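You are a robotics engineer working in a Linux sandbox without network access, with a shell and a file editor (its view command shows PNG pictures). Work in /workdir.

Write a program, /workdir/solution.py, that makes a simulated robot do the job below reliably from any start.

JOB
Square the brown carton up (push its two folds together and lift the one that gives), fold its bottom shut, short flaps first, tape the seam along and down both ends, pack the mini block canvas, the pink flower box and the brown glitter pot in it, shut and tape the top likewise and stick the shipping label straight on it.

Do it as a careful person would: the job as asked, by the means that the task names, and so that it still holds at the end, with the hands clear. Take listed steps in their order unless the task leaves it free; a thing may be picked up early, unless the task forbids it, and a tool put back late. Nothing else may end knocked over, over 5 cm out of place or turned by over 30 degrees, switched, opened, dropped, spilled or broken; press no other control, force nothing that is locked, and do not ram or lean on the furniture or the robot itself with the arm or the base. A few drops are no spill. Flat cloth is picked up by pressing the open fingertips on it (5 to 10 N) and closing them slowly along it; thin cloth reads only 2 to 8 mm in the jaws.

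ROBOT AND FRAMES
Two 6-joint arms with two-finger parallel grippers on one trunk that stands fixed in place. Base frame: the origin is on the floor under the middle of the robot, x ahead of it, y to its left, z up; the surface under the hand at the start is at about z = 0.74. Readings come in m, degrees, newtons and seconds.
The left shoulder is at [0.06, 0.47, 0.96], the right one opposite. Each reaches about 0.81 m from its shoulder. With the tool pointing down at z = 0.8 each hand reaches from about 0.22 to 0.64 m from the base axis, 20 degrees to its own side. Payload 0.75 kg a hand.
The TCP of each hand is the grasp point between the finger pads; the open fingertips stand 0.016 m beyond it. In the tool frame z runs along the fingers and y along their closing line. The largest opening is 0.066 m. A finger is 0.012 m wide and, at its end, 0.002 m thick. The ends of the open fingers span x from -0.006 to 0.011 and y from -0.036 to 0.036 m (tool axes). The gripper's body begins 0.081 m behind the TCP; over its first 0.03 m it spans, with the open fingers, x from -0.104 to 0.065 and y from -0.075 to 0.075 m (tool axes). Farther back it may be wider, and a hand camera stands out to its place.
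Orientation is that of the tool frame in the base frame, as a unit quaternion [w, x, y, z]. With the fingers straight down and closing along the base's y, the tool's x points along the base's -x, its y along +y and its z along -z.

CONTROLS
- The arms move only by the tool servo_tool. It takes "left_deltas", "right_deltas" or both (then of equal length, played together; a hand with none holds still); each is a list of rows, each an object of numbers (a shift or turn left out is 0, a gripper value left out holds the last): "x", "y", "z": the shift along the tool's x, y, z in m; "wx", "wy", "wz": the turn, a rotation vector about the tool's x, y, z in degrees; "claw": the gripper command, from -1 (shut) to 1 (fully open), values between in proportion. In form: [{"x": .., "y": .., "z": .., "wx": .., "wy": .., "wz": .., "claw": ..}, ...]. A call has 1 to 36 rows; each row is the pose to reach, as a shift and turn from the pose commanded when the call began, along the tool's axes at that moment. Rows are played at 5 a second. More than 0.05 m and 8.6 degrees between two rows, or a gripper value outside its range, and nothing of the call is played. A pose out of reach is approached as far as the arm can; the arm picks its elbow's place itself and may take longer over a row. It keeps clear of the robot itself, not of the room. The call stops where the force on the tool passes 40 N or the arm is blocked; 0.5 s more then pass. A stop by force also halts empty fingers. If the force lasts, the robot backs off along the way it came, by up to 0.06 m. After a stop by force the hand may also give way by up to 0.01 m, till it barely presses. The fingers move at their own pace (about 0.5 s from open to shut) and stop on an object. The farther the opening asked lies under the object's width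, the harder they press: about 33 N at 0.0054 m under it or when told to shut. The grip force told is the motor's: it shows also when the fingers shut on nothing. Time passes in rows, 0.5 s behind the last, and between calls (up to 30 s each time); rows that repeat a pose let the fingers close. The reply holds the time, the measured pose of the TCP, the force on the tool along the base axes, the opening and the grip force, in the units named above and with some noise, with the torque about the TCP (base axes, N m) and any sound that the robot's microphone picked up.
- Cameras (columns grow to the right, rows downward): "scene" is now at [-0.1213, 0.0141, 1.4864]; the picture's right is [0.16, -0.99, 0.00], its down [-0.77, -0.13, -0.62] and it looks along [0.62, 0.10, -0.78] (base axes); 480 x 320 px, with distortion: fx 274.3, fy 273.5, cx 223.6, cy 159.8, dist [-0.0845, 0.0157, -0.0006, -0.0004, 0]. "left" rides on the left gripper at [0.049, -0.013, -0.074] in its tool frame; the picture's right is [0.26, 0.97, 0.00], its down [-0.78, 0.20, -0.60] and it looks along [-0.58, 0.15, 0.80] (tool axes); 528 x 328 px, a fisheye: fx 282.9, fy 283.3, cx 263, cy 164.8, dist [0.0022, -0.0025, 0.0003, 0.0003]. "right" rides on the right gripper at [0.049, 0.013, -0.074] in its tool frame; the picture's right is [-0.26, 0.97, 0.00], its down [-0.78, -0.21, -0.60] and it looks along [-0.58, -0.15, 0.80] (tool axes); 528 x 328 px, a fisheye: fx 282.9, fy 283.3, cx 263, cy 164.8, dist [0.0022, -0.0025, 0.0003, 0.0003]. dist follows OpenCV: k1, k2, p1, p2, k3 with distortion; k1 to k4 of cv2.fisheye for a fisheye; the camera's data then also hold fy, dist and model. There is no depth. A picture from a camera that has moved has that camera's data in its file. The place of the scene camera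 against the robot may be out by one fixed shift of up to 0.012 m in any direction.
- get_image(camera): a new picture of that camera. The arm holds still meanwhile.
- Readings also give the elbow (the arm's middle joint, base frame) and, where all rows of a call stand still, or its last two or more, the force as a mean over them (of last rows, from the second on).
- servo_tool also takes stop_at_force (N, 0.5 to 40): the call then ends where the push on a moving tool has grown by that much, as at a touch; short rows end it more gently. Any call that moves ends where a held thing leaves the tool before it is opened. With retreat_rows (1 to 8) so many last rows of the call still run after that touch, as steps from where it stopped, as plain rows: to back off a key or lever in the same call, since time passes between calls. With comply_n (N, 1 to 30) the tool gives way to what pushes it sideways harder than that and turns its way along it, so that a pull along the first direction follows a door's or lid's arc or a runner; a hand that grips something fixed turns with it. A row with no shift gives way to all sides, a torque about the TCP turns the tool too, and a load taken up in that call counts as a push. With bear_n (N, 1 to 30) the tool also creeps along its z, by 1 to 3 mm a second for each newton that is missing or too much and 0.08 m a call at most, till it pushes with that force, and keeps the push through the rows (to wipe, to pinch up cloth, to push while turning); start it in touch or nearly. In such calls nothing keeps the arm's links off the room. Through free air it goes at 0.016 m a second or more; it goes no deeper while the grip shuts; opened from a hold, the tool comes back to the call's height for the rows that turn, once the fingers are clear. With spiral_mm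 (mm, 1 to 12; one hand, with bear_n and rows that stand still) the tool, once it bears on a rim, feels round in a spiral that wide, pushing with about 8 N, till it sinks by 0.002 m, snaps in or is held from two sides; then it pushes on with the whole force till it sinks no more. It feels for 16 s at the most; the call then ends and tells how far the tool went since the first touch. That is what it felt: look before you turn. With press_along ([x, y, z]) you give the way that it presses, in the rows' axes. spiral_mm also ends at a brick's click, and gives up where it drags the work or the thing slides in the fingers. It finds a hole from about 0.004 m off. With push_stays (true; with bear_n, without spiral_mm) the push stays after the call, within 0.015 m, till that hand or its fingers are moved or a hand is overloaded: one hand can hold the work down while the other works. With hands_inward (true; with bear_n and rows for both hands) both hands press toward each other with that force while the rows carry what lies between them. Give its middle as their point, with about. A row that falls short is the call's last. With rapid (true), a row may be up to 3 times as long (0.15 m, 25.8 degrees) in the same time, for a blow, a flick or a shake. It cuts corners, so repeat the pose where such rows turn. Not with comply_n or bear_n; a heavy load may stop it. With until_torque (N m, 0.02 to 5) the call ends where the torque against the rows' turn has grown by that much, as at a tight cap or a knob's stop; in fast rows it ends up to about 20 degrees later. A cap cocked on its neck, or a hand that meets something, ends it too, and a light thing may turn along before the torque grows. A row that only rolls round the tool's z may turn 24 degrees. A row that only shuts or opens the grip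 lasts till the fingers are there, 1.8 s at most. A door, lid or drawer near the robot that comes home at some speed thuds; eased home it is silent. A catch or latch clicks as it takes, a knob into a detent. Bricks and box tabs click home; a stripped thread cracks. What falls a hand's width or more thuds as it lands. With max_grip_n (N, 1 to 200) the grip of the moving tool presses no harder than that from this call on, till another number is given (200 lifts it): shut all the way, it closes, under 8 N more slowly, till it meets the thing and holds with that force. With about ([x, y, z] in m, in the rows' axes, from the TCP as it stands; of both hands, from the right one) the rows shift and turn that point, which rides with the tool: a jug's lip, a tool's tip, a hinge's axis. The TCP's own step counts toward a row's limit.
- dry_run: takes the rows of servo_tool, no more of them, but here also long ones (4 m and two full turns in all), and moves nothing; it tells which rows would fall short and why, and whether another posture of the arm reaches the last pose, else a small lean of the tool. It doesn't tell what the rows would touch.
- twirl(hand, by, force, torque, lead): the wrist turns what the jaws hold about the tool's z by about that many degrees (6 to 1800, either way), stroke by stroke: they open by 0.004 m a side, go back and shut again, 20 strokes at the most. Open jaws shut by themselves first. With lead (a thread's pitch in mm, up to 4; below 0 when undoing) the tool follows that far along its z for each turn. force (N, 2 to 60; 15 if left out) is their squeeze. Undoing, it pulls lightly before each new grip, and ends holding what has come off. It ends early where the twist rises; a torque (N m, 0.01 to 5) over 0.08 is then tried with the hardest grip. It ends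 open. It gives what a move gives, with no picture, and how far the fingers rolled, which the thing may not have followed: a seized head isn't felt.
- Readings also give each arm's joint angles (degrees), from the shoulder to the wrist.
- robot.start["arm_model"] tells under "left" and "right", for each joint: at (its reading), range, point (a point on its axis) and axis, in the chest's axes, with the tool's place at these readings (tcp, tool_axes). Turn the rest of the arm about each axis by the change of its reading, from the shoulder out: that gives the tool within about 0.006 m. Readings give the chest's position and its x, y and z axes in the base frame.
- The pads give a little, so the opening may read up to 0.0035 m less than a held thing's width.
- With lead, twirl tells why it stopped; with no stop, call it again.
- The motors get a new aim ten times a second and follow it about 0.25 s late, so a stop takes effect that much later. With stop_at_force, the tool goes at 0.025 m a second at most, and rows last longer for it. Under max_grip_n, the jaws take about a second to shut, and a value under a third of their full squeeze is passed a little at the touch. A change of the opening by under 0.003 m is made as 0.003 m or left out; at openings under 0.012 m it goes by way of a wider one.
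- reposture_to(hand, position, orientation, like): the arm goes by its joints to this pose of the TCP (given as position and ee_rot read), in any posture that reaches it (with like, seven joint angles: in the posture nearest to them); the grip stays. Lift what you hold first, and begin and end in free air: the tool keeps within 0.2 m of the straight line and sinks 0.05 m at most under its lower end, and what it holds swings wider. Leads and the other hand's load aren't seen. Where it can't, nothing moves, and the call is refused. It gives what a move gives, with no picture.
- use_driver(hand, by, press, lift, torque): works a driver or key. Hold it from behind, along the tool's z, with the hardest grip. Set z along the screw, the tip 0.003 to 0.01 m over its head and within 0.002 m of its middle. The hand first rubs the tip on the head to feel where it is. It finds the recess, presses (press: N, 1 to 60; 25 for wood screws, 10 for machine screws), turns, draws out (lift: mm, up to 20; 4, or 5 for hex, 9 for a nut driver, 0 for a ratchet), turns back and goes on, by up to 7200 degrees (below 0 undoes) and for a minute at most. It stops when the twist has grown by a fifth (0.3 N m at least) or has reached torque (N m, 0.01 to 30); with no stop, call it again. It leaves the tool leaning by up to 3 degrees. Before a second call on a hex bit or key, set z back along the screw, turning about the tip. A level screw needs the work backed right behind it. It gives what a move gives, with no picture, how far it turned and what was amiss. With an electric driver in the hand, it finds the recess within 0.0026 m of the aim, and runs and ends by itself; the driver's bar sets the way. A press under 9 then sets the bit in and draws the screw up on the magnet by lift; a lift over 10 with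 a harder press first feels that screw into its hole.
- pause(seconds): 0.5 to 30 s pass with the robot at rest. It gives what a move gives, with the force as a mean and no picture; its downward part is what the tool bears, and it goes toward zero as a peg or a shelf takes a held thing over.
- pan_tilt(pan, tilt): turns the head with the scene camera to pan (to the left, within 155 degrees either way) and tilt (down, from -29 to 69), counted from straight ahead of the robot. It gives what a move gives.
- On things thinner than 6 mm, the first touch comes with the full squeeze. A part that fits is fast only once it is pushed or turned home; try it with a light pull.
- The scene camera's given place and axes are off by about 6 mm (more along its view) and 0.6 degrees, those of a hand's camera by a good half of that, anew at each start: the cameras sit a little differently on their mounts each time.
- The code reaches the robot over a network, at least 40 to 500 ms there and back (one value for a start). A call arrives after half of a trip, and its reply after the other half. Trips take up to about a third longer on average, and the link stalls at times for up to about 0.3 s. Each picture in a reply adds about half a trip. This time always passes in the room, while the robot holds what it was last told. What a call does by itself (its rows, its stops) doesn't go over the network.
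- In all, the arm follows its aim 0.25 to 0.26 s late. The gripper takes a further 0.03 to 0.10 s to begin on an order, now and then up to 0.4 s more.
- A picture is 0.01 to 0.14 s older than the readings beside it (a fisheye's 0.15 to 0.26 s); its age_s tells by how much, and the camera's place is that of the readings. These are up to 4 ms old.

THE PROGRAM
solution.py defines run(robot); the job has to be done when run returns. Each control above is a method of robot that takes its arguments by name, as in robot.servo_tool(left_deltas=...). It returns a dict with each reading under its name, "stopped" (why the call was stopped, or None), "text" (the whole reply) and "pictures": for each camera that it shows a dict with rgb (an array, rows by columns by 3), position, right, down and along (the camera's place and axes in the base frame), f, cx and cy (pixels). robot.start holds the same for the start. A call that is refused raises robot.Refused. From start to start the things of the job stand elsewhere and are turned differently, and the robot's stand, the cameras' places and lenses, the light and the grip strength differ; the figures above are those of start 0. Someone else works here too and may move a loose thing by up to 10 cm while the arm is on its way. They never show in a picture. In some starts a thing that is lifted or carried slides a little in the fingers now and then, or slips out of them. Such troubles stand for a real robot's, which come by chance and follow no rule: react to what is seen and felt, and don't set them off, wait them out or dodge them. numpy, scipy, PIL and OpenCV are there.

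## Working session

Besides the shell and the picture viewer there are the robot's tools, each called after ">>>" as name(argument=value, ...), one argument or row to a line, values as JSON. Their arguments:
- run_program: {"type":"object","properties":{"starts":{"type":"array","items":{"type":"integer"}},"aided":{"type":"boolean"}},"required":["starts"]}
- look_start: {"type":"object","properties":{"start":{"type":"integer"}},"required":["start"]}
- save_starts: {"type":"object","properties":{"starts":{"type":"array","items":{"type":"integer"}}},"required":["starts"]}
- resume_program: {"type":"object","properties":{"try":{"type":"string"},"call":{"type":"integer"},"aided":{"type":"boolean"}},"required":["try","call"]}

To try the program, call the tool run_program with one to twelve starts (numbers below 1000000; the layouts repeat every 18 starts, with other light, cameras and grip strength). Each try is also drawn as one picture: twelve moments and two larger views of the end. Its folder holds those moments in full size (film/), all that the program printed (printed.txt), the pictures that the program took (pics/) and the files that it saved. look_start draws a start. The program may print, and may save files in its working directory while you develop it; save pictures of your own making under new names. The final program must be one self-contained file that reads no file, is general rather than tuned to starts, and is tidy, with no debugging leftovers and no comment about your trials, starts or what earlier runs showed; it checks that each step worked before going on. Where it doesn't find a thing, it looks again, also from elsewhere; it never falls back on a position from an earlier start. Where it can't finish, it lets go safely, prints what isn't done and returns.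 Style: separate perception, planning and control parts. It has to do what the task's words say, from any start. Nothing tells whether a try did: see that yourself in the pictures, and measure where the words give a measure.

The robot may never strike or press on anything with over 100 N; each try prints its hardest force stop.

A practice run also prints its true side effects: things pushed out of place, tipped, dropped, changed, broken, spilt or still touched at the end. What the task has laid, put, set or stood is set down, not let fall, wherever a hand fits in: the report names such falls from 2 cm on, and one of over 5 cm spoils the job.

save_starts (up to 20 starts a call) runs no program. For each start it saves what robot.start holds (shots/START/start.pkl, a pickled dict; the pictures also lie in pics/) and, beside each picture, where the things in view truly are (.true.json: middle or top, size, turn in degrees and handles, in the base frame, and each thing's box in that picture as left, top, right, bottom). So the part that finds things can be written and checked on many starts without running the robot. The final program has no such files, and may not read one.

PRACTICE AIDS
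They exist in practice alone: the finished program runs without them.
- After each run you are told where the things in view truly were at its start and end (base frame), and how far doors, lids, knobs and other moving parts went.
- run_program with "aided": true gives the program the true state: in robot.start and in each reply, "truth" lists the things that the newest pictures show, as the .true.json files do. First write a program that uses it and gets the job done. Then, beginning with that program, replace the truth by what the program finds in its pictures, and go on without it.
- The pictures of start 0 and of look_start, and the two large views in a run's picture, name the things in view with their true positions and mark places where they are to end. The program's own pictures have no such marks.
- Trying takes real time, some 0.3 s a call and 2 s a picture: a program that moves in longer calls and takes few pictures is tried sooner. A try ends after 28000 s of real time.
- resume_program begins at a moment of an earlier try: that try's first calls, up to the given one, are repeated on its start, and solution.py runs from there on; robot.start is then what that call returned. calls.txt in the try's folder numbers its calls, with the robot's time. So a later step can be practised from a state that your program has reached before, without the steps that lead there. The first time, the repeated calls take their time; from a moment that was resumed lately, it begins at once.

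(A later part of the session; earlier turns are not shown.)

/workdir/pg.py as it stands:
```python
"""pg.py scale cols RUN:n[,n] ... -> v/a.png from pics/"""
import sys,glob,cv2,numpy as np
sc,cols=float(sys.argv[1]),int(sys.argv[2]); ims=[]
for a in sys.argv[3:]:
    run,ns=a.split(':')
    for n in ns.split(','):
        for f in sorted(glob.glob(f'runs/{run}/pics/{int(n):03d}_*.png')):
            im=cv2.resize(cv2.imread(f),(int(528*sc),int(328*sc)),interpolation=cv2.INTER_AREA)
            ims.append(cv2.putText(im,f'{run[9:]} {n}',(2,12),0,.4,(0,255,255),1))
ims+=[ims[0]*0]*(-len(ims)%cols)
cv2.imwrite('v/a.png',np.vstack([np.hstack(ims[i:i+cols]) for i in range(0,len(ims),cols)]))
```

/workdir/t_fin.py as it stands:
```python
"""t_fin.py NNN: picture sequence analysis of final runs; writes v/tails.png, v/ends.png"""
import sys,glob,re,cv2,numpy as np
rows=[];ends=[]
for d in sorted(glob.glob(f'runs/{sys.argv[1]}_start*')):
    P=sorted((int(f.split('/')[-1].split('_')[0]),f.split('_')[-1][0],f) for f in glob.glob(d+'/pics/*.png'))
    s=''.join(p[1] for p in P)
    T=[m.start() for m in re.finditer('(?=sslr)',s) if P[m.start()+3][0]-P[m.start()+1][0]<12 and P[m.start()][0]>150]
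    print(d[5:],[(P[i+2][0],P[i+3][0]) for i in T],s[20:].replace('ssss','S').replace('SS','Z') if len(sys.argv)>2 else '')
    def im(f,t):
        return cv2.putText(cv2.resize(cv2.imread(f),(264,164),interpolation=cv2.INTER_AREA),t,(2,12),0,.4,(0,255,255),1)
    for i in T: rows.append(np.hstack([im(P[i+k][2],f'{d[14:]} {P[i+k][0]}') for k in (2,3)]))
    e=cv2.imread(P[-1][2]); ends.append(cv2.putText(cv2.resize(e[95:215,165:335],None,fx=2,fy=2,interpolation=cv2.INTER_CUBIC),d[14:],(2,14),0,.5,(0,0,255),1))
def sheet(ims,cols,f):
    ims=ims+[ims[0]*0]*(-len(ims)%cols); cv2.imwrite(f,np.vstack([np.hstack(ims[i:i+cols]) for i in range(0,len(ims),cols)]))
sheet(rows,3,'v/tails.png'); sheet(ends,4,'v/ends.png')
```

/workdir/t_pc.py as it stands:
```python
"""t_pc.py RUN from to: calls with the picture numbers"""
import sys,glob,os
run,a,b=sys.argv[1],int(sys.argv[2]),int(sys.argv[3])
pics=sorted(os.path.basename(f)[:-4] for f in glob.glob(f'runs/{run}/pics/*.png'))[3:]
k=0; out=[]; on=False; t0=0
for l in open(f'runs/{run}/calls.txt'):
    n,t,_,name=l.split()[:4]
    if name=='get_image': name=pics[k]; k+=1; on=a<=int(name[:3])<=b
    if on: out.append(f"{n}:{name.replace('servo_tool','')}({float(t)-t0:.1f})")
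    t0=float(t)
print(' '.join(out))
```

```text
truly, at the start (base frame, m): brown carton middle [0.394, -0.133, 0.742], turned -96.0 degrees; mini block canvas middle [0.339, 0.051, 0.757], turned -9.0 degrees; brown carton inside top [0.344, -0.128, 0.823], turned -96.0 degrees; pink flower box middle [0.368, 0.184, 0.757], turned 142.0 degrees; brown glitter pot middle [0.496, 0.029, 0.76], turned 166.0 degrees; shipping label middle [0.578, 0.176, 0.815], turned -83.0 degrees; brown carton left bottom flap middle [0.305, -0.094, 0.748], turned to 0.0 degrees (shut 90.0, open 0.0); brown carton left wall middle [0.397, -0.103, 0.748], turned to 2.0 degrees (shut 90.0, open 0.0); brown carton front bottom flap middle [0.298, -0.123, 0.742], turned to 0.0 degrees (shut 90.0, open 0.0); label feeder middle [0.604, 0.179, 0.777], turned -83.0 degrees; brown carton back bottom flap middle [0.281, -0.282, 0.751], turned to 0.0 degrees (shut 90.0, open 0.0); brown carton left top flap middle [0.489, -0.113, 0.748], turned to 0.0 degrees (shut 90.0, open 0.0); brown carton back wall middle [0.377, -0.292, 0.751], turned to 178.0 degrees (shut 90.0, open 0.0); brown carton front top flap middle [0.489, -0.143, 0.742], turned to 0.0 degrees (shut 90.0, open 0.0); brown carton back top flap middle [0.473, -0.302, 0.751], turned to 0.0 degrees (shut 90.0, open 0.0)
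truly, at the end (base frame, m): brown carton middle [0.462, -0.159, 0.797], turned -69.0 degrees; shipping label middle [0.352, -0.199, 0.855], turned -158.0 degrees; red tape gun middle [0.456, -0.477, 0.769], turned 9.0 degrees; brown carton right top flap middle [0.412, -0.259, 0.844], turned to 97.2 degrees (shut 90.0, open 0.0); brown carton right wall middle [0.428, -0.296, 0.797], turned to 87.6 degrees (shut 90.0, open 0.0); brown carton back top flap middle [0.35, -0.21, 0.853], turned to 90.4 degrees (shut 90.0, open 0.0); brown carton back wall middle [0.312, -0.225, 0.797], turned to 92.4 degrees (shut 90.0, open 0.0); brown carton front top flap middle [0.424, -0.174, 0.853], turned to 90.3 degrees (shut 90.0, open 0.0); label feeder middle [0.604, 0.179, 0.777], turned -83.0 degrees; brown carton left top flap middle [0.363, -0.125, 0.847], turned to 93.2 degrees (shut 90.0, open 0.0); brown carton left wall middle [0.347, -0.088, 0.797], turned to 87.6 degrees (shut 90.0, open 0.0)
truly, parts that move: brown carton left bottom flap turns from 90 (shut) to 0 (open) degrees: 0 at the start, 0 to 166.6 on the way, 89.7 at the end; brown carton left wall turns from 90 (shut) to 0 (open) degrees: 2 at the start, 2 to 135 on the way, 87.6 at the end; brown carton front bottom flap turns from 90 (shut) to 0 (open) degrees: 0 at the start, 0 to 90.5 on the way, 90 at the end; brown carton back bottom flap turns from 90 (shut) to 0 (open) degrees: 0 at the start, -0.1 to 90.4 on the way, 90 at the end; brown carton left top flap turns from 90 (shut) to 0 (open) degrees: 0 at the start, 0 to 163.2 on the way, 93.2 at the end; brown carton back wall turns from 90 (shut) to 0 (open) degrees: 178 at the start, 45 to 178 on the way, 92.4 at the end; brown carton front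 top flap turns from 90 (shut) to 0 (open) degrees: 0 at the start, -3 to 90.4 on the way, 90.3 at the end; brown carton back top flap turns from 90 (shut) to 0 (open) degrees: 0 at the start, -1.8 to 90.5 on the way, 90.4 at the end
The job is done.

start 240: the program ran to its end; ended at 1419 s after 660 calls; force stops 0; side effects: none; picture: runs/148_start240/film.png
truly, at the start (base frame, m): brown carton middle [0.375, -0.003, 0.742], turned -90.0 degrees; mini block canvas middle [0.35, 0.185, 0.757], turned 127.0 degrees; brown carton inside top [0.326, -0.004, 0.823], turned -90.0 degrees; pink flower box middle [0.322, 0.303, 0.757], turned -160.0 degrees; brown glitter pot middle [0.572, 0.075, 0.76], turned 75.0 degrees; shipping label middle [0.581, 0.219, 0.815], turned -87.0 degrees; brown carton left wall middle [0.375, 0.027, 0.748], turned to 2.0 degrees (shut 90.0, open 0.0); brown carton left bottom flap middle [0.283, 0.026, 0.748], turned to 0.0 degrees (shut 90.0, open 0.0); brown carton front bottom flap middle [0.279, -0.004, 0.742], turned to 0.0 degrees (shut 90.0, open 0.0); brown carton left top flap middle [0.467, 0.027, 0.748], turned to 0.0 degrees (shut 90.0, open 0.0); brown carton back wall middle [0.377, -0.163, 0.751], turned to 178.0 degrees (shut 90.0, open 0.0); brown carton front top flap middle [0.472, -0.003, 0.742], turned to 0.0 degrees (shut 90.0, open 0.0); brown carton back bottom flap middle [0.28, -0.164, 0.751], turned to 0.0 degrees (shut 90.0, open 0.0); brown carton back top flap middle [0.473, -0.163, 0.751], turned to 0.0 degrees (shut 90.0, open 0.0); label feeder middle [0.607, 0.221, 0.777], turned -87.0 degrees; carton leaflet middle [0.757, -0.082, 0.873], turned -88.0 degrees
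truly, at the end (base frame, m): brown carton middle [0.461, -0.164, 0.797], turned -70.0 degrees; shipping label middle [0.351, -0.203, 0.855], turned -159.0 degrees; brown carton right top flap middle [0.409, -0.263, 0.846], turned to 94.0 degrees (shut 90.0, open 0.0); brown carton right wall middle [0.424, -0.3, 0.797], turned to 87.6 degrees (shut 90.0, open 0.0); red tape gun middle [0.472, -0.404, 0.769], turned 4.0 degrees; brown carton back top flap middle [0.348, -0.213, 0.853], turned to 90.3 degrees (shut 90.0, open 0.0); brown carton back wall middle [0.31, -0.227, 0.797], turned to 92.4 degrees (shut 90.0, open 0.0); brown carton front top flap middle [0.422, -0.178, 0.853], turned to 90.4 degrees (shut 90.0, open 0.0); label feeder middle [0.607, 0.221, 0.777], turned -87.0 degrees; brown carton left top flap middle [0.361, -0.128, 0.845], turned to 95.5 degrees (shut 90.0, open 0.0); brown carton left wall middle [0.346, -0.091, 0.797], turned to 87.6 degrees (shut 90.0, open 0.0)
truly, parts that move: brown carton left wall turns from 90 (shut) to 0 (open) degrees: 2 at the start, 2 to 135 on the way, 87.6 at the end; brown carton left bottom flap turns from 90 (shut) to 0 (open) degrees: 0 at the start, 0 to 165.8 on the way, 89.7 at the end; brown carton front bottom flap turns from 90 (shut) to 0 (open) degrees: 0 at the start, -0.2 to 90.6 on the way, 90 at the end; brown carton left top flap turns from 90 (shut) to 0 (open) degrees: 0 at the start, 0 to 163.9 on the way, 95.5 at the end; brown carton back wall turns from 90 (shut) to 0 (open) degrees: 178 at the start, 45 to 178 on the way, 92.4 at the end; brown carton front top flap turns from 90 (shut) to 0 (open) degrees: 0 at the start, -0.2 to 90.4 on the way, 90.4 at the end; brown carton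 back bottom flap turns from 90 (shut) to 0 (open) degrees: 0 at the start, -0.8 to 90.5 on the way, 90.1 at the end; brown carton back top flap turns from 90 (shut) to 0 (open) degrees: 0 at the start, -1.8 to 90.4 on the way, 90.3 at the end
The job is done.

start 241: the program ran to its end; ended at 1199 s after 647 calls; force stops 0; side effects: none; picture: runs/148_start241/film.png
truly, at the start (base frame, m): brown carton middle [0.435, -0.123, 0.742], turned -97.0 degrees; mini block canvas middle [0.516, 0.05, 0.757], turned -101.0 degrees; brown carton inside top [0.386, -0.116, 0.823], turned -97.0 degrees; pink flower box middle [0.45, 0.194, 0.757], turned 22.0 degrees; brown glitter pot middle [0.358, 0.074, 0.76], turned -139.0 degrees; shipping label middle [0.584, 0.172, 0.815], turned -79.0 degrees; brown carton left bottom flap middle [0.347, -0.081, 0.748], turned to 0.0 degrees (shut 90.0, open 0.0); brown carton front bottom flap middle [0.34, -0.11, 0.742], turned to 0.0 degrees (shut 90.0, open 0.0); brown carton back bottom flap middle [0.319, -0.269, 0.751], turned to 0.0 degrees (shut 90.0, open 0.0); brown carton left wall middle [0.439, -0.093, 0.748], turned to 2.0 degrees (shut 90.0, open 0.0); brown carton back wall middle [0.414, -0.281, 0.751], turned to 178.0 degrees (shut 90.0, open 0.0); label feeder middle [0.61, 0.177, 0.777], turned -79.0 degrees; brown carton left top flap middle [0.531, -0.105, 0.748], turned to 0.0 degrees (shut 90.0, open 0.0); brown carton front top flap middle [0.531, -0.135, 0.742], turned to 0.0 degrees (shut 90.0, open 0.0); brown carton back top flap middle [0.51, -0.294, 0.751], turned to 0.0 degrees (shut 90.0, open 0.0); carton leaflet middle [0.723, -0.143, 0.873], turned -82.0 degrees
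truly, at the end (base frame, m): brown carton middle [0.461, -0.17, 0.797], turned -68.0 degrees; shipping label middle [0.352, -0.21, 0.855], turned -157.0 degrees; brown carton right top flap middle [0.412, -0.271, 0.845], turned to 96.4 degrees (shut 90.0, open 0.0); red tape gun middle [0.476, -0.481, 0.769], turned 1.0 degrees; brown carton right wall middle [0.429, -0.307, 0.797], turned to 87.6 degrees (shut 90.0, open 0.0); brown carton back top flap middle [0.35, -0.222, 0.853], turned to 90.4 degrees (shut 90.0, open 0.0); brown carton back wall middle [0.312, -0.238, 0.797], turned to 92.4 degrees (shut 90.0, open 0.0); brown carton front top flap middle [0.423, -0.185, 0.853], turned to 90.4 degrees (shut 90.0, open 0.0); brown carton left top flap middle [0.361, -0.137, 0.846], turned to 94.3 degrees (shut 90.0, open 0.0); label feeder middle [0.609, 0.177, 0.777], turned -79.0 degrees
truly, parts that move: brown carton left bottom flap turns from 90 (shut) to 0 (open) degrees: 0 at the start, 0 to 166.2 on the way, 89.8 at the end; brown carton front bottom flap turns from 90 (shut) to 0 (open) degrees: 0 at the start, -0.4 to 90.5 on the way, 90 at the end; brown carton back bottom flap turns from 90 (shut) to 0 (open) degrees: 0 at the start, -1.4 to 90.4 on the way, 90.1 at the end; brown carton left wall turns from 90 (shut) to 0 (open) degrees: 2 at the start, 2 to 135 on the way, 87.6 at the end; brown carton back wall turns from 90 (shut) to 0 (open) degrees: 178 at the start, 45 to 178 on the way, 92.4 at the end; brown carton left top flap turns from 90 (shut) to 0 (open) degrees: 0 at the start, 0 to 165.8 on the way, 94.3 at the end; brown carton front top flap turns from 90 (shut) to 0 (open) degrees: 0 at the start, -0.1 to 90.4 on the way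, 90.4 at the end; brown carton back top flap turns from 90 (shut) to 0 (open) degrees: 0 at the start, -1.8 to 90.5 on the way, 90.4 at the end
The job is done.

start 242: the program ran to its end; ended at 1348 s after 672 calls; force stops 1, the hardest at 40 N; side effects: none; picture: runs/148_start242/film.png
truly, at the start (base frame, m): brown carton middle [0.398, -0.131, 0.742], turned -56.0 degrees; mini block canvas middle [0.378, 0.075, 0.757], turned 105.0 degrees; brown carton inside top [0.357, -0.159, 0.823], turned -56.0 degrees; pink flower box middle [0.366, 0.199, 0.757], turned 122.0 degrees; brown glitter pot middle [0.486, 0.058, 0.76], turned -24.0 degrees; shipping label middle [0.595, 0.144, 0.815], turned -64.0 degrees; brown carton front bottom flap middle [0.318, -0.185, 0.742], turned to 0.0 degrees (shut 90.0, open 0.0); brown carton left bottom flap middle [0.305, -0.158, 0.748], turned to 0.0 degrees (shut 90.0, open 0.0); brown carton back bottom flap middle [0.407, -0.318, 0.751], turned to 0.0 degrees (shut 90.0, open 0.0); brown carton left wall middle [0.382, -0.106, 0.748], turned to 2.0 degrees (shut 90.0, open 0.0); brown carton back wall middle [0.487, -0.264, 0.751], turned to 178.0 degrees (shut 90.0, open 0.0); brown carton left top flap middle [0.458, -0.055, 0.748], turned to 0.0 degrees (shut 90.0, open 0.0); brown carton front top flap middle [0.478, -0.078, 0.742], turned to 0.0 degrees (shut 90.0, open 0.0); brown carton back top flap middle [0.567, -0.211, 0.751], turned to 0.0 degrees (shut 90.0, open 0.0); label feeder middle [0.618, 0.155, 0.777], turned -64.0 degrees; red tape gun middle [0.478, -0.475, 0.769], turned 7.0 degrees
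truly, at the end (base frame, m): brown carton middle [0.474, -0.172, 0.797], turned -66.0 degrees; shipping label middle [0.364, -0.216, 0.855], turned -156.0 degrees; brown carton right top flap middle [0.429, -0.275, 0.845], turned to 95.7 degrees (shut 90.0, open 0.0); red tape gun middle [0.473, -0.477, 0.769], turned 5.0 degrees; brown carton right wall middle [0.447, -0.311, 0.797], turned to 87.6 degrees (shut 90.0, open 0.0); brown carton back top flap middle [0.365, -0.229, 0.853], turned to 90.3 degrees (shut 90.0, open 0.0); brown carton back wall middle [0.328, -0.245, 0.797], turned to 92.4 degrees (shut 90.0, open 0.0); brown carton front top flap middle [0.437, -0.189, 0.853], turned to 90.4 degrees (shut 90.0, open 0.0); brown carton left top flap middle [0.373, -0.143, 0.844], turned to 97.0 degrees (shut 90.0, open 0.0); label feeder middle [0.618, 0.155, 0.777], turned -64.0 degrees; brown carton left wall middle [0.355, -0.107, 0.797], turned to 87.6 degrees (shut 90.0, open 0.0); brown carton left bottom flap middle [0.373, -0.143, 0.745], turned to 89.7 degrees (shut 90.0, open 0.0)
truly, parts that move: brown carton front bottom flap turns from 90 (shut) to 0 (open) degrees: 0 at the start, -0.1 to 90.5 on the way, 90 at the end; brown carton left bottom flap turns from 90 (shut) to 0 (open) degrees: 0 at the start, 0 to 166.6 on the way, 89.7 at the end; brown carton back bottom flap turns from 90 (shut) to 0 (open) degrees: 0 at the start, -0.4 to 90.5 on the way, 90.1 at the end; brown carton left wall turns from 90 (shut) to 0 (open) degrees: 2 at the start, 2 to 135 on the way, 87.6 at the end; brown carton back wall turns from 90 (shut) to 0 (open) degrees: 178 at the start, 45 to 178 on the way, 92.4 at the end; brown carton left top flap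 turns from 90 (shut) to 0 (open) degrees: 0 at the start, -0.1 to 166.3 on the way, 97 at the end; brown carton front top flap turns from 90 (shut) to 0 (open) degrees: 0 at the start, -2.1 to 90.5 on the way, 90.4 at the end; brown carton back top flap turns from 90 (shut) to 0 (open) degrees: 0 at the start, -1.8 to 90.5 on the way, 90.3 at the end
The job is done.

start 243: the program ran to its end; ended at 1155 s after 616 calls; force stops 0; side effects: none; picture: runs/148_start243/film.png
truly, at the start (base frame, m): brown carton middle [0.435, -0.09, 0.742], turned -90.0 degrees; mini block canvas middle [0.35, 0.1, 0.757], turned -87.0 degrees; brown carton inside top [0.385, -0.09, 0.823], turned -90.0 degrees; pink flower box middle [0.408, 0.21, 0.757], turned -159.0 degrees; brown glitter pot middle [0.517, 0.065, 0.76], turned 143.0 degrees; shipping label middle [0.545, 0.175, 0.815], turned -90.0 degrees; brown carton front bottom flap middle [0.339, -0.09, 0.742], turned to 0.0 degrees (shut 90.0, open 0.0); brown carton left wall middle [0.435, -0.06, 0.748], turned to 2.0 degrees (shut 90.0, open 0.0); brown carton left bottom flap middle [0.343, -0.06, 0.748], turned to 0.0 degrees (shut 90.0, open 0.0); brown carton back wall middle [0.435, -0.25, 0.751], turned to 178.0 degrees (shut 90.0, open 0.0); brown carton back bottom flap middle [0.339, -0.25, 0.751], turned to 0.0 degrees (shut 90.0, open 0.0); brown carton front top flap middle [0.531, -0.09, 0.742], turned to 0.0 degrees (shut 90.0, open 0.0); brown carton left top flap middle [0.527, -0.06, 0.748], turned to 0.0 degrees (shut 90.0, open 0.0); brown carton back top flap middle [0.531, -0.25, 0.751], turned to 0.0 degrees (shut 90.0, open 0.0); label feeder middle [0.571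, 0.175, 0.777], turned -90.0 degrees; carton leaflet middle [0.759, -0.17, 0.873], turned -90.0 degrees
truly, at the end (base frame, m): brown carton middle [0.463, -0.157, 0.797], turned -68.0 degrees; shipping label middle [0.355, -0.201, 0.855], turned -158.0 degrees; red tape gun middle [0.466, -0.511, 0.769], turned 9.0 degrees; brown carton right top flap middle [0.414, -0.257, 0.846], turned to 94.8 degrees (shut 90.0, open 0.0); brown carton right wall middle [0.43, -0.294, 0.797], turned to 87.6 degrees (shut 90.0, open 0.0); brown carton back top flap middle [0.352, -0.209, 0.853], turned to 90.4 degrees (shut 90.0, open 0.0); brown carton back wall middle [0.314, -0.224, 0.797], turned to 92.4 degrees (shut 90.0, open 0.0); label feeder middle [0.571, 0.175, 0.777], turned -90.0 degrees; brown carton front top flap middle [0.425, -0.172, 0.853], turned to 90.4 degrees (shut 90.0, open 0.0); brown carton left top flap middle [0.363, -0.124, 0.844], turned to 96.6 degrees (shut 90.0, open 0.0); brown carton left wall middle [0.346, -0.087, 0.797], turned to 87.6 degrees (shut 90.0, open 0.0)
truly, parts that move: brown carton front bottom flap turns from 90 (shut) to 0 (open) degrees: 0 at the start, 0 to 90.5 on the way, 90 at the end; brown carton left wall turns from 90 (shut) to 0 (open) degrees: 2 at the start, 2 to 135 on the way, 87.6 at the end; brown carton left bottom flap turns from 90 (shut) to 0 (open) degrees: 0 at the start, 0 to 164.4 on the way, 89.8 at the end; brown carton back wall turns from 90 (shut) to 0 (open) degrees: 178 at the start, 45 to 178 on the way, 92.4 at the end; brown carton back bottom flap turns from 90 (shut) to 0 (open) degrees: 0 at the start, -1.4 to 90.4 on the way, 90.1 at the end; brown carton front top flap turns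 from 90 (shut) to 0 (open) degrees: 0 at the start, -1.2 to 90.5 on the way, 90.4 at the end; brown carton left top flap turns from 90 (shut) to 0 (open) degrees: 0 at the start, 0 to 167.1 on the way, 96.6 at the end; brown carton back top flap turns from 90 (shut) to 0 (open) degrees: 0 at the start, -1.8 to 90.4 on the way, 90.4 at the end
The job is done.

start 244: the program ran to its end; ended at 1236 s after 641 calls; force stops 0; side effects: none; picture: runs/148_start244/film.png
truly, at the start (base frame, m): brown carton middle [0.435, -0.09, 0.742], turned -90.0 degrees; mini block canvas middle [0.344, 0.134, 0.757], turned -97.0 degrees; brown carton inside top [0.385, -0.09, 0.823], turned -90.0 degrees; pink flower box middle [0.387, 0.254, 0.757], turned 86.0 degrees; brown glitter pot middle [0.45, 0.155, 0.76], turned 126.0 degrees; shipping label middle [0.545, 0.175, 0.815], turned -90.0 degrees; brown carton front bottom flap middle [0.339, -0.09, 0.742], turned to 0.0 degrees (shut 90.0, open 0.0); brown carton left bottom flap middle [0.343, -0.06, 0.748], turned to 0.0 degrees (shut 90.0, open 0.0); brown carton back bottom flap middle [0.339, -0.25, 0.751], turned to 0.0 degrees (shut 90.0, open 0.0); brown carton left wall middle [0.435, -0.06, 0.748], turned to 2.0 degrees (shut 90.0, open 0.0); brown carton back wall middle [0.435, -0.25, 0.751], turned to 178.0 degrees (shut 90.0, open 0.0); brown carton left top flap middle [0.527, -0.06, 0.748], turned to 0.0 degrees (shut 90.0, open 0.0); brown carton front top flap middle [0.531, -0.09, 0.742], turned to 0.0 degrees (shut 90.0, open 0.0); brown carton back top flap middle [0.531, -0.25, 0.751], turned to 0.0 degrees (shut 90.0, open 0.0); label feeder middle [0.571, 0.175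, 0.777], turned -90.0 degrees
truly, at the end (base frame, m): brown carton middle [0.464, -0.157, 0.797], turned -68.0 degrees; shipping label middle [0.36, -0.197, 0.855], turned -156.0 degrees; red tape gun middle [0.466, -0.512, 0.769], turned 10.0 degrees; brown carton right top flap middle [0.414, -0.258, 0.845], turned to 95.7 degrees (shut 90.0, open 0.0); brown carton right wall middle [0.431, -0.295, 0.797], turned to 87.6 degrees (shut 90.0, open 0.0); brown carton back top flap middle [0.352, -0.209, 0.853], turned to 90.4 degrees (shut 90.0, open 0.0); brown carton back wall middle [0.315, -0.224, 0.797], turned to 92.4 degrees (shut 90.0, open 0.0); label feeder middle [0.571, 0.175, 0.777], turned -90.0 degrees; brown carton front top flap middle [0.426, -0.173, 0.853], turned to 90.4 degrees (shut 90.0, open 0.0); brown carton left top flap middle [0.364, -0.124, 0.844], turned to 97.0 degrees (shut 90.0, open 0.0); brown carton left wall middle [0.348, -0.087, 0.797], turned to 87.6 degrees (shut 90.0, open 0.0)
truly, parts that move: brown carton front bottom flap turns from 90 (shut) to 0 (open) degrees: 0 at the start, -0.2 to 90.4 on the way, 90 at the end; brown carton left bottom flap turns from 90 (shut) to 0 (open) degrees: 0 at the start, 0 to 165.9 on the way, 89.7 at the end; brown carton back bottom flap turns from 90 (shut) to 0 (open) degrees: 0 at the start, -0.8 to 90.5 on the way, 90.1 at the end; brown carton left wall turns from 90 (shut) to 0 (open) degrees: 2 at the start, 2 to 135 on the way, 87.6 at the end; brown carton back wall turns from 90 (shut) to 0 (open) degrees: 178 at the start, 45 to 178 on the way, 92.4 at the end; brown carton left top flap turns from 90 (shut) to 0 (open) degrees: 0 at the start, 0 to 166.2 on the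 way, 97 at the end; brown carton front top flap turns from 90 (shut) to 0 (open) degrees: 0 at the start, -1.3 to 90.5 on the way, 90.4 at the end; brown carton back top flap turns from 90 (shut) to 0 (open) degrees: 0 at the start, -1.8 to 90.5 on the way, 90.4 at the end
The job is done.

start 245: the program ran to its end; ended at 1206 s after 634 calls; force stops 0; side effects: none; picture: runs/148_start245/film.png
truly, at the start (base frame, m): brown carton middle [0.385, -0.14, 0.742], turned -90.0 degrees; mini block canvas middle [0.359, 0.153, 0.757], turned -93.0 degrees; brown carton inside top [0.335, -0.14, 0.823], turned -90.0 degrees; pink flower box middle [0.273, 0.181, 0.757], turned 6.0 degrees; brown glitter pot middle [0.399, 0.065, 0.76], turned -119.0 degrees; shipping label middle [0.495, 0.125, 0.815], turned -90.0 degrees; brown carton left bottom flap middle [0.293, -0.11, 0.748], turned to 0.0 degrees (shut 90.0, open 0.0); brown carton front bottom flap middle [0.289, -0.14, 0.742], turned to 0.0 degrees (shut 90.0, open 0.0); brown carton left wall middle [0.385, -0.11, 0.748], turned to 2.0 degrees (shut 90.0, open 0.0); label feeder middle [0.521, 0.125, 0.777], turned -90.0 degrees; brown carton left top flap middle [0.477, -0.11, 0.748], turned to 0.0 degrees (shut 90.0, open 0.0); brown carton front top flap middle [0.481, -0.14, 0.742], turned to 0.0 degrees (shut 90.0, open 0.0); brown carton back bottom flap middle [0.289, -0.3, 0.751], turned to 0.0 degrees (shut 90.0, open 0.0); brown carton back wall middle [0.385, -0.3, 0.751], turned to 178.0 degrees (shut 90.0, open 0.0); brown carton back top flap middle [0.481, -0.3, 0.751], turned to 0.0 degrees (shut 90.0, open 0.0); carton leaflet middle [0.709, -0.22, 0.873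], turned -90.0 degrees
truly, at the end (base frame, m): brown carton middle [0.458, -0.179, 0.797], turned -69.0 degrees; shipping label middle [0.352, -0.215, 0.855], turned -158.0 degrees; red tape gun middle [0.429, -0.56, 0.769], turned 7.0 degrees; brown carton right top flap middle [0.407, -0.278, 0.845], turned to 95.8 degrees (shut 90.0, open 0.0); brown carton right wall middle [0.423, -0.315, 0.797], turned to 88.1 degrees (shut 90.0, open 0.0); brown carton back top flap middle [0.345, -0.228, 0.853], turned to 90.4 degrees (shut 90.0, open 0.0); brown carton back wall middle [0.307, -0.243, 0.797], turned to 91.9 degrees (shut 90.0, open 0.0); label feeder middle [0.521, 0.125, 0.777], turned -90.0 degrees; brown carton front top flap middle [0.42, -0.193, 0.853], turned to 90.4 degrees (shut 90.0, open 0.0); brown carton left top flap middle [0.358, -0.144, 0.845], turned to 95.3 degrees (shut 90.0, open 0.0)
truly, parts that move: brown carton left bottom flap turns from 90 (shut) to 0 (open) degrees: 0 at the start, 0 to 165.9 on the way, 89.8 at the end; brown carton front bottom flap turns from 90 (shut) to 0 (open) degrees: 0 at the start, -0.7 to 90.6 on the way, 90 at the end; brown carton left wall turns from 90 (shut) to 0 (open) degrees: 2 at the start, 2 to 135 on the way, 88.1 at the end; brown carton left top flap turns from 90 (shut) to 0 (open) degrees: 0 at the start, 0 to 163.2 on the way, 95.3 at the end; brown carton front top flap turns from 90 (shut) to 0 (open) degrees: 0 at the start, -0.7 to 90.5 on the way, 90.4 at the end; brown carton back bottom flap turns from 90 (shut) to 0 (open) degrees: 0 at the start, -1.3 to 90.5 on the way, 90.1 at the end; brown carton back wall turns from 90 (shut) to 0 (open) degrees: 178 at the start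, 45 to 178 on the way, 91.9 at the end; brown carton back top flap turns from 90 (shut) to 0 (open) degrees: 0 at the start, -1.8 to 90.5 on the way, 90.4 at the end
The job is done.

start 246: the program ran to its end; ended at 1701 s after 785 calls; force stops 0; side effects: none; picture: runs/148_start246/film.png
truly, at the start (base frame, m): mini block canvas middle [0.37, -0.049, 0.757], turned 175.0 degrees; brown carton inside top [0.493, -0.186, 0.823], turned -101.0 degrees; pink flower box middle [0.458, 0.131, 0.757], turned -13.0 degrees; brown glitter pot middle [0.517, -0.001, 0.76], turned -61.0 degrees; shipping label middle [0.627, 0.058, 0.815], turned -76.0 degrees; brown carton back bottom flap middle [0.416, -0.334, 0.751], turned to 0.0 degrees (shut 90.0, open 0.0); brown carton front bottom flap middle [0.447, -0.177, 0.742], turned to 0.0 degrees (shut 90.0, open 0.0); brown carton left bottom flap middle [0.457, -0.149, 0.748], turned to 0.0 degrees (shut 90.0, open 0.0); brown carton back wall middle [0.511, -0.353, 0.751], turned to 178.0 degrees (shut 90.0, open 0.0); brown carton left wall middle [0.547, -0.166, 0.748], turned to 2.0 degrees (shut 90.0, open 0.0); brown carton back top flap middle [0.605, -0.372, 0.751], turned to 0.0 degrees (shut 90.0, open 0.0); brown carton left top flap middle [0.638, -0.184, 0.748], turned to 0.0 degrees (shut 90.0, open 0.0); brown carton front top flap middle [0.636, -0.215, 0.742], turned to 0.0 degrees (shut 90.0, open 0.0)
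truly, at the end (base frame, m): brown carton middle [0.465, -0.182, 0.797], turned -67.0 degrees; shipping label middle [0.357, -0.228, 0.855], turned -158.0 degrees; brown carton right top flap middle [0.418, -0.283, 0.846], turned to 93.8 degrees (shut 90.0, open 0.0); brown carton right wall middle [0.435, -0.32, 0.797], turned to 87.6 degrees (shut 90.0, open 0.0); brown carton back top flap middle [0.355, -0.236, 0.853], turned to 90.3 degrees (shut 90.0, open 0.0); brown carton back wall middle [0.317, -0.252, 0.797], turned to 92.4 degrees (shut 90.0, open 0.0); red tape gun middle [0.529, -0.55, 0.769], turned 23.0 degrees; brown carton front top flap middle [0.428, -0.198, 0.853], turned to 90.4 degrees (shut 90.0, open 0.0); brown carton left top flap middle [0.365, -0.151, 0.844], turned to 97.4 degrees (shut 90.0, open 0.0); brown carton left wall middle [0.348, -0.114, 0.797], turned to 87.6 degrees (shut 90.0, open 0.0)
truly, parts that move: brown carton back bottom flap turns from 90 (shut) to 0 (open) degrees: 0 at the start, -0.1 to 90.4 on the way, 90 at the end; brown carton front bottom flap turns from 90 (shut) to 0 (open) degrees: 0 at the start, 0 to 90.6 on the way, 90 at the end; brown carton left bottom flap turns from 90 (shut) to 0 (open) degrees: 0 at the start, 0 to 168.6 on the way, 89.7 at the end; brown carton back wall turns from 90 (shut) to 0 (open) degrees: 178 at the start, 45 to 178 on the way, 92.4 at the end; brown carton left wall turns from 90 (shut) to 0 (open) degrees: 2 at the start, 2 to 135 on the way, 87.6 at the end; brown carton back top flap turns from 90 (shut) to 0 (open) degrees: 0 at the start, -1.8 to 90.4 on the way, 90.3 at the end; brown carton left top flap turns from 90 (shut) to 0 (open) degrees: 0 at the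 start, 0 to 161.2 on the way, 97.4 at the end; brown carton front top flap turns from 90 (shut) to 0 (open) degrees: 0 at the start, -0.4 to 90.5 on the way, 90.4 at the end
The job is done.

start 247: the program ran to its end; ended at 1177 s after 630 calls; force stops 0; side effects: none; picture: runs/148_start247/film.png
truly, at the start (base frame, m): brown carton middle [0.385, -0.14, 0.742], turned -90.0 degrees; mini block canvas middle [0.3, 0.05, 0.757], turned -87.0 degrees; brown carton inside top [0.335, -0.14, 0.823], turned -90.0 degrees; pink flower box middle [0.394, 0.137, 0.757], turned 79.0 degrees; brown glitter pot middle [0.405, 0.025, 0.76], turned -90.0 degrees; shipping label middle [0.495, 0.125, 0.815], turned -90.0 degrees; brown carton back wall middle [0.385, -0.3, 0.751], turned to 178.0 degrees (shut 90.0, open 0.0); brown carton back bottom flap middle [0.289, -0.3, 0.751], turned to 0.0 degrees (shut 90.0, open 0.0); brown carton left wall middle [0.385, -0.11, 0.748], turned to 2.0 degrees (shut 90.0, open 0.0); brown carton front bottom flap middle [0.289, -0.14, 0.742], turned to 0.0 degrees (shut 90.0, open 0.0); brown carton left bottom flap middle [0.293, -0.11, 0.748], turned to 0.0 degrees (shut 90.0, open 0.0); label feeder middle [0.521, 0.125, 0.777], turned -90.0 degrees; brown carton back top flap middle [0.481, -0.3, 0.751], turned to 0.0 degrees (shut 90.0, open 0.0); brown carton front top flap middle [0.481, -0.14, 0.742], turned to 0.0 degrees (shut 90.0, open 0.0); brown carton left top flap middle [0.477, -0.11, 0.748], turned to 0.0 degrees (shut 90.0, open 0.0); carton leaflet middle [0.709, -0.22, 0.873], turned -90.0 degrees
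truly, at the end (base frame, m): brown carton middle [0.463, -0.175, 0.797], turned -68.0 degrees; shipping label middle [0.356, -0.216, 0.855], turned -157.0 degrees; red tape gun middle [0.415, -0.563, 0.769], turned 9.0 degrees; brown carton right top flap middle [0.414, -0.275, 0.846], turned to 94.3 degrees (shut 90.0, open 0.0); brown carton right wall middle [0.43, -0.312, 0.797], turned to 87.6 degrees (shut 90.0, open 0.0); brown carton back top flap middle [0.352, -0.227, 0.853], turned to 90.3 degrees (shut 90.0, open 0.0); brown carton back wall middle [0.314, -0.242, 0.797], turned to 92.4 degrees (shut 90.0, open 0.0); label feeder middle [0.521, 0.125, 0.777], turned -90.0 degrees; brown carton front top flap middle [0.426, -0.19, 0.853], turned to 90.4 degrees (shut 90.0, open 0.0); brown carton left top flap middle [0.364, -0.142, 0.845], turned to 95.3 degrees (shut 90.0, open 0.0)
truly, parts that move: brown carton back wall turns from 90 (shut) to 0 (open) degrees: 178 at the start, 45 to 178 on the way, 92.4 at the end; brown carton back bottom flap turns from 90 (shut) to 0 (open) degrees: 0 at the start, -1.4 to 90.5 on the way, 90 at the end; brown carton left wall turns from 90 (shut) to 0 (open) degrees: 2 at the start, 2 to 135 on the way, 87.6 at the end; brown carton front bottom flap turns from 90 (shut) to 0 (open) degrees: 0 at the start, -0.7 to 90.5 on the way, 90 at the end; brown carton left bottom flap turns from 90 (shut) to 0 (open) degrees: 0 at the start, 0 to 164.1 on the way, 89.7 at the end; brown carton back top flap turns from 90 (shut) to 0 (open) degrees: 0 at the start, -1.9 to 90.4 on the way, 90.3 at the end; brown carton front top flap turns from 90 (shut) to 0 (open) degrees: 0 at the start, -1.7 to 90.4 on the way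, 90.4 at the end; brown carton left top flap turns from 90 (shut) to 0 (open) degrees: 0 at the start, 0 to 163.6 on the way, 95.3 at the end
The job is done.
```

```bash
cd /workdir; python3 t_fin.py 148 2>&1 | tail -14 | cut -c1-160; python3 t_pc.py 148_start238 440 520 | cut -c1-110 | tail -70 | awk 'NR%1==0' | head -0; ls runs/148_start238/pics | grep "left.png" | tr '\n' ' '
```

```text
148_start236 [(311, 315), (629, 633)] 
148_start237 [(340, 344), (671, 675)] 
148_start238 [(374, 378)] 
148_start239 [(335, 339), (697, 701)] 
148_start240 [(338, 342), (655, 659)] 
148_start241 [(328, 332), (643, 647)] 
148_start242 [(338, 341), (665, 669)] 
148_start243 [(301, 305), (609, 613)] 
148_start244 [(317, 321), (636, 640)] 
148_start245 [(329, 333), (630, 634)] 
148_start246 [(348, 352), (443, 446), (691, 695), (776, 780)] 
148_start247 [(330, 334), (626, 630)] 
000_left.png 033_left.png 036_left.png 038_left.png 042_left.png 044_left.png 047_left.png 049_left.png 052_left.png 066_left.png 081_left.png 092_left.png 103_left.png 113_left.png 137_left.png 374_left.png 441_left.png 474_left.png 506_left.png 553_left.png 562_left.png 571_left.png 580_left.png 596_left.png 605_left.png 614_left.png 668_left.png 681_left.png 690_left.png 699_left.png 708_left.png 724_left.png 733_left.png 742_left.png 751_left.png 
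```

```bash
cd /workdir && python3 pg.py 0.6 3 148_start238:506,553,562,596,668,724; python3 t_pc.py 148_start238 488 545 | cut -c1-70 | paste - - | cut -c1-150
```

```text
462:492_scene(0.1) 463:(4.5) 464:(5.9) 465:(1.6) 466:(1.6) 467:(1.7) 4	
```

View /workdir/v/a.png

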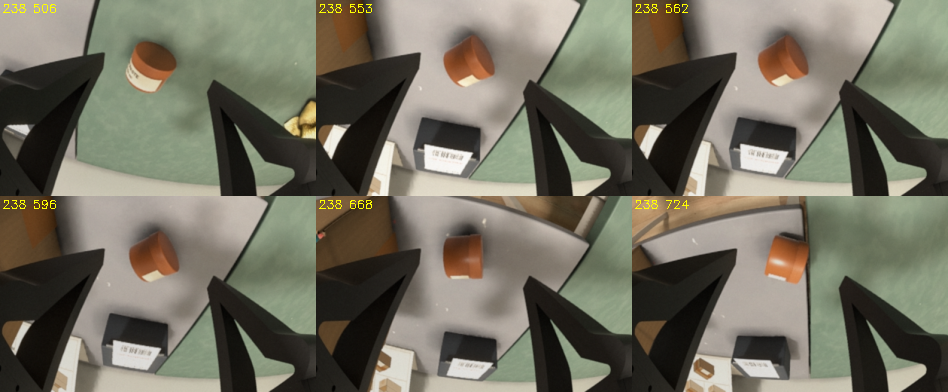

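```bash
cd /workdir && sed -n '/^class Item/,/^class Gun/p' src/things.py | head -36; sed -n '/^def grasp_of/,/^def before/p;/^def grasp_options/,/^def moving/p' src/ways.py; python3 t_pc.py 148_start238 505 565 | fold -w 200; sed -n '478,480p' runs/148_start238/calls.txt | cut -c1-200; ls runs/148_start238
```

```text
class Item(namedtuple("Item", "p yaw name tipped", defaults=[False])):
    """One of the things to be packed, with its length along yaw. If it is the pot and lies on its side, p is under its lid."""
    SIZES = {"mini block canvas": (0.0795, 0.0555, 0.0255), "pink flower box": (0.0895, 0.052, 0.0335),
             "brown glitter pot": (0.0515, 0.0515, 0.04)}

    @property
    def colour(self):
        return dict(zip(self.SIZES, ("teal", "pink", "orange")))[self.name]

    @property
    def size(self):
        return vec(0.0665, 0.0515, 0.0515) if self.tipped else vec(*self.SIZES[self.name])

    @property
    def round(self):
        return self.colour == "orange" and not self.tipped

    @property
    def squeeze(self):
        """How hard it is gripped, in newtons."""
        return 20 if self.round or self.tipped else 8

    def nudged(self, x):
        return self._replace(p=self.p + vec(x[0], x[1], 0), yaw=self.yaw + x[2])

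    def blocks(self):
        return [Block(self.p + Z * self.size[2] / 2, rot(Z, self.yaw), self.size / 2)]

    def solids(self):
        """What shows its colour: all of a block, the lid of the pot."""
        _, width, height = self.size
        lid = cylinder(0, 0, width / 2, -0.0068, 0.0068)
        if self.tipped:
            return [self.p + Z * width / 2 + lid @ (rot(Z, self.yaw) @ rot(Y, 90)).T]
        return [self.p + Z * (height - 0.0068) + lid if self.round else corners(self.blocks()[0])]

def grasp_of(item, turn, lean, tilt=0.0, ahead=0.0):
    """The fingers astride an item, so far ahead of its middle, leaning along it and tilted across it about their tips."""
    yaw, z = item.yaw + turn, (0.031 if item.tipped else max(0.0265, item.size[2] - 0.004)) + 0.003 * ramp(abs(tilt), 8, 16)
    tilting = rot(heading(yaw), tilt)
    return Pose(item.p + heading(yaw) * ahead + Z * (z - 0.013) + tilting @ Z * 0.013, tilting @ tool(yaw, lean), OPEN)


def before(grasp, back=0.1):
def grasp_options(item, turns=(0, 180)):
    turns = np.arange(0, 360, 30) if item.round else turns
    holds = [(0.0, 0, 0), (0.3, 8, 0), (0.3, -8, 0), (0.45, 16, 0), (0.45, -16, 0)]
    if item.name != POT:
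        holds += [(0.35, 0, -0.018), (0.35, 0, 0.018)]
    return [(lean / 150 + cost, turn, lean, *hold) for turn in turns for lean in (10, 22, 35) for cost, *hold in holds]


def moving(planner, hand, item, places):
476:506_left(0.2) 477:(1.5) 478:(1.6) 479:(2.6) 480:(1.4) 481:(2.9) 482:(1.8) 483:(1.6) 484:(1.4) 485:(2.9) 486:516_scene(0.1) 487:(4.5) 488:518_right(0.1) 489:(1.5) 490:(1.7) 491:(4.0) 492:(1.8) 493:
(1.4) 494:(6.6) 495:525_scene(0.1) 496:(5.0) 497:527_right(0.1) 498:(1.5) 499:(1.6) 500:(4.0) 501:(1.9) 502:(1.4) 503:(5.7) 504:534_scene(0.1) 505:(5.2) 506:536_right(0.1) 507:(1.5) 508:(1.7) 509:(4.2
) 510:(2.1) 511:(1.4) 512:(5.9) 513:543_scene(0.1) 514:544_scene(0.2) 515:545_scene(0.2) 516:(4.0) 517:547_right(0.1) 518:(4.1) 519:549_scene(0.6) 520:550_scene(0.2) 521:551_scene(0.3) 522:(3.3) 523:5
53_left(0.1) 524:(1.5) 525:(1.6) 526:(2.3) 527:(1.4) 528:(1.4) 529:(2.6) 530:560_scene(0.1) 531:(3.3) 532:562_left(0.1) 533:(1.5) 534:(1.6) 535:(2.2) 536:(1.7) 537:(1.4) 538:(2.6)
478 865.9 s servo_tool
479 868.5 s servo_tool
480 869.9 s servo_tool
calls.txt
film
film.png
pics
printed.txt
solution.py
```

```bash
cd /workdir; python3 pg.py 0.75 3 148_start238:516,518,527,536,543,547
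```

```text
(no output)
```

View /workdir/v/a.png

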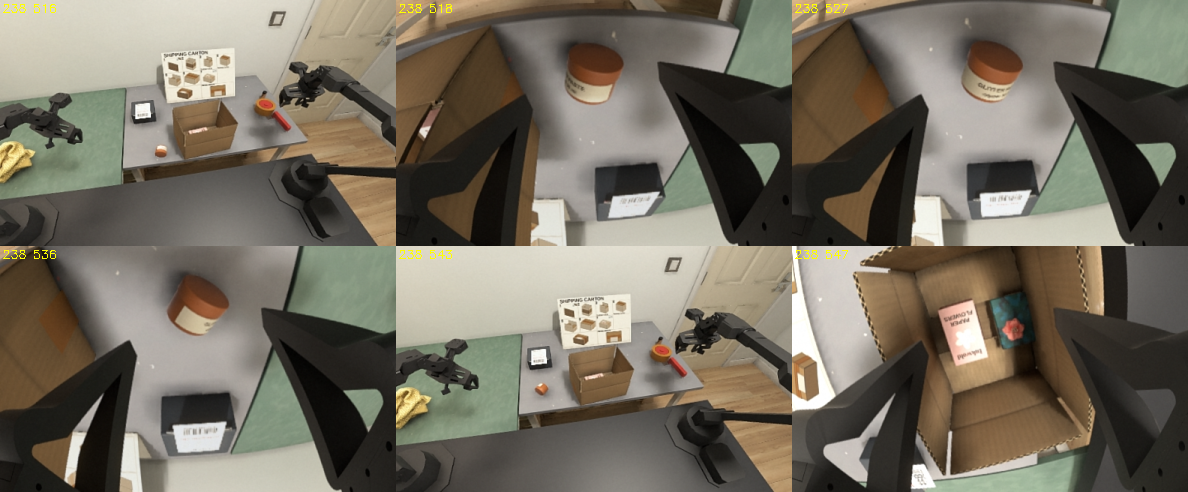

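```bash
cd /workdir && wc -l src/* && grep -n "pot_fell" src/*.py && ls runs | tail -14
```

```text
   262 src/base.py
   199 src/bot.py
   821 src/job.py
   162 src/route.py
   426 src/sight.py
   297 src/things.py
   551 src/ways.py
  2718 total
src/job.py:22:        self.table, self.head, self.things, self.pot_fell = {}, np.zeros(6), {}, False
src/job.py:42:        if name == POT and self.pot_fell and shot.view.fisheye:
src/job.py:289:                self.pot_fell = True
147_start6
147_start9
148_start236
148_start237
148_start238
148_start239
148_start240
148_start241
148_start242
148_start243
148_start244
148_start245
148_start246
148_start247
```

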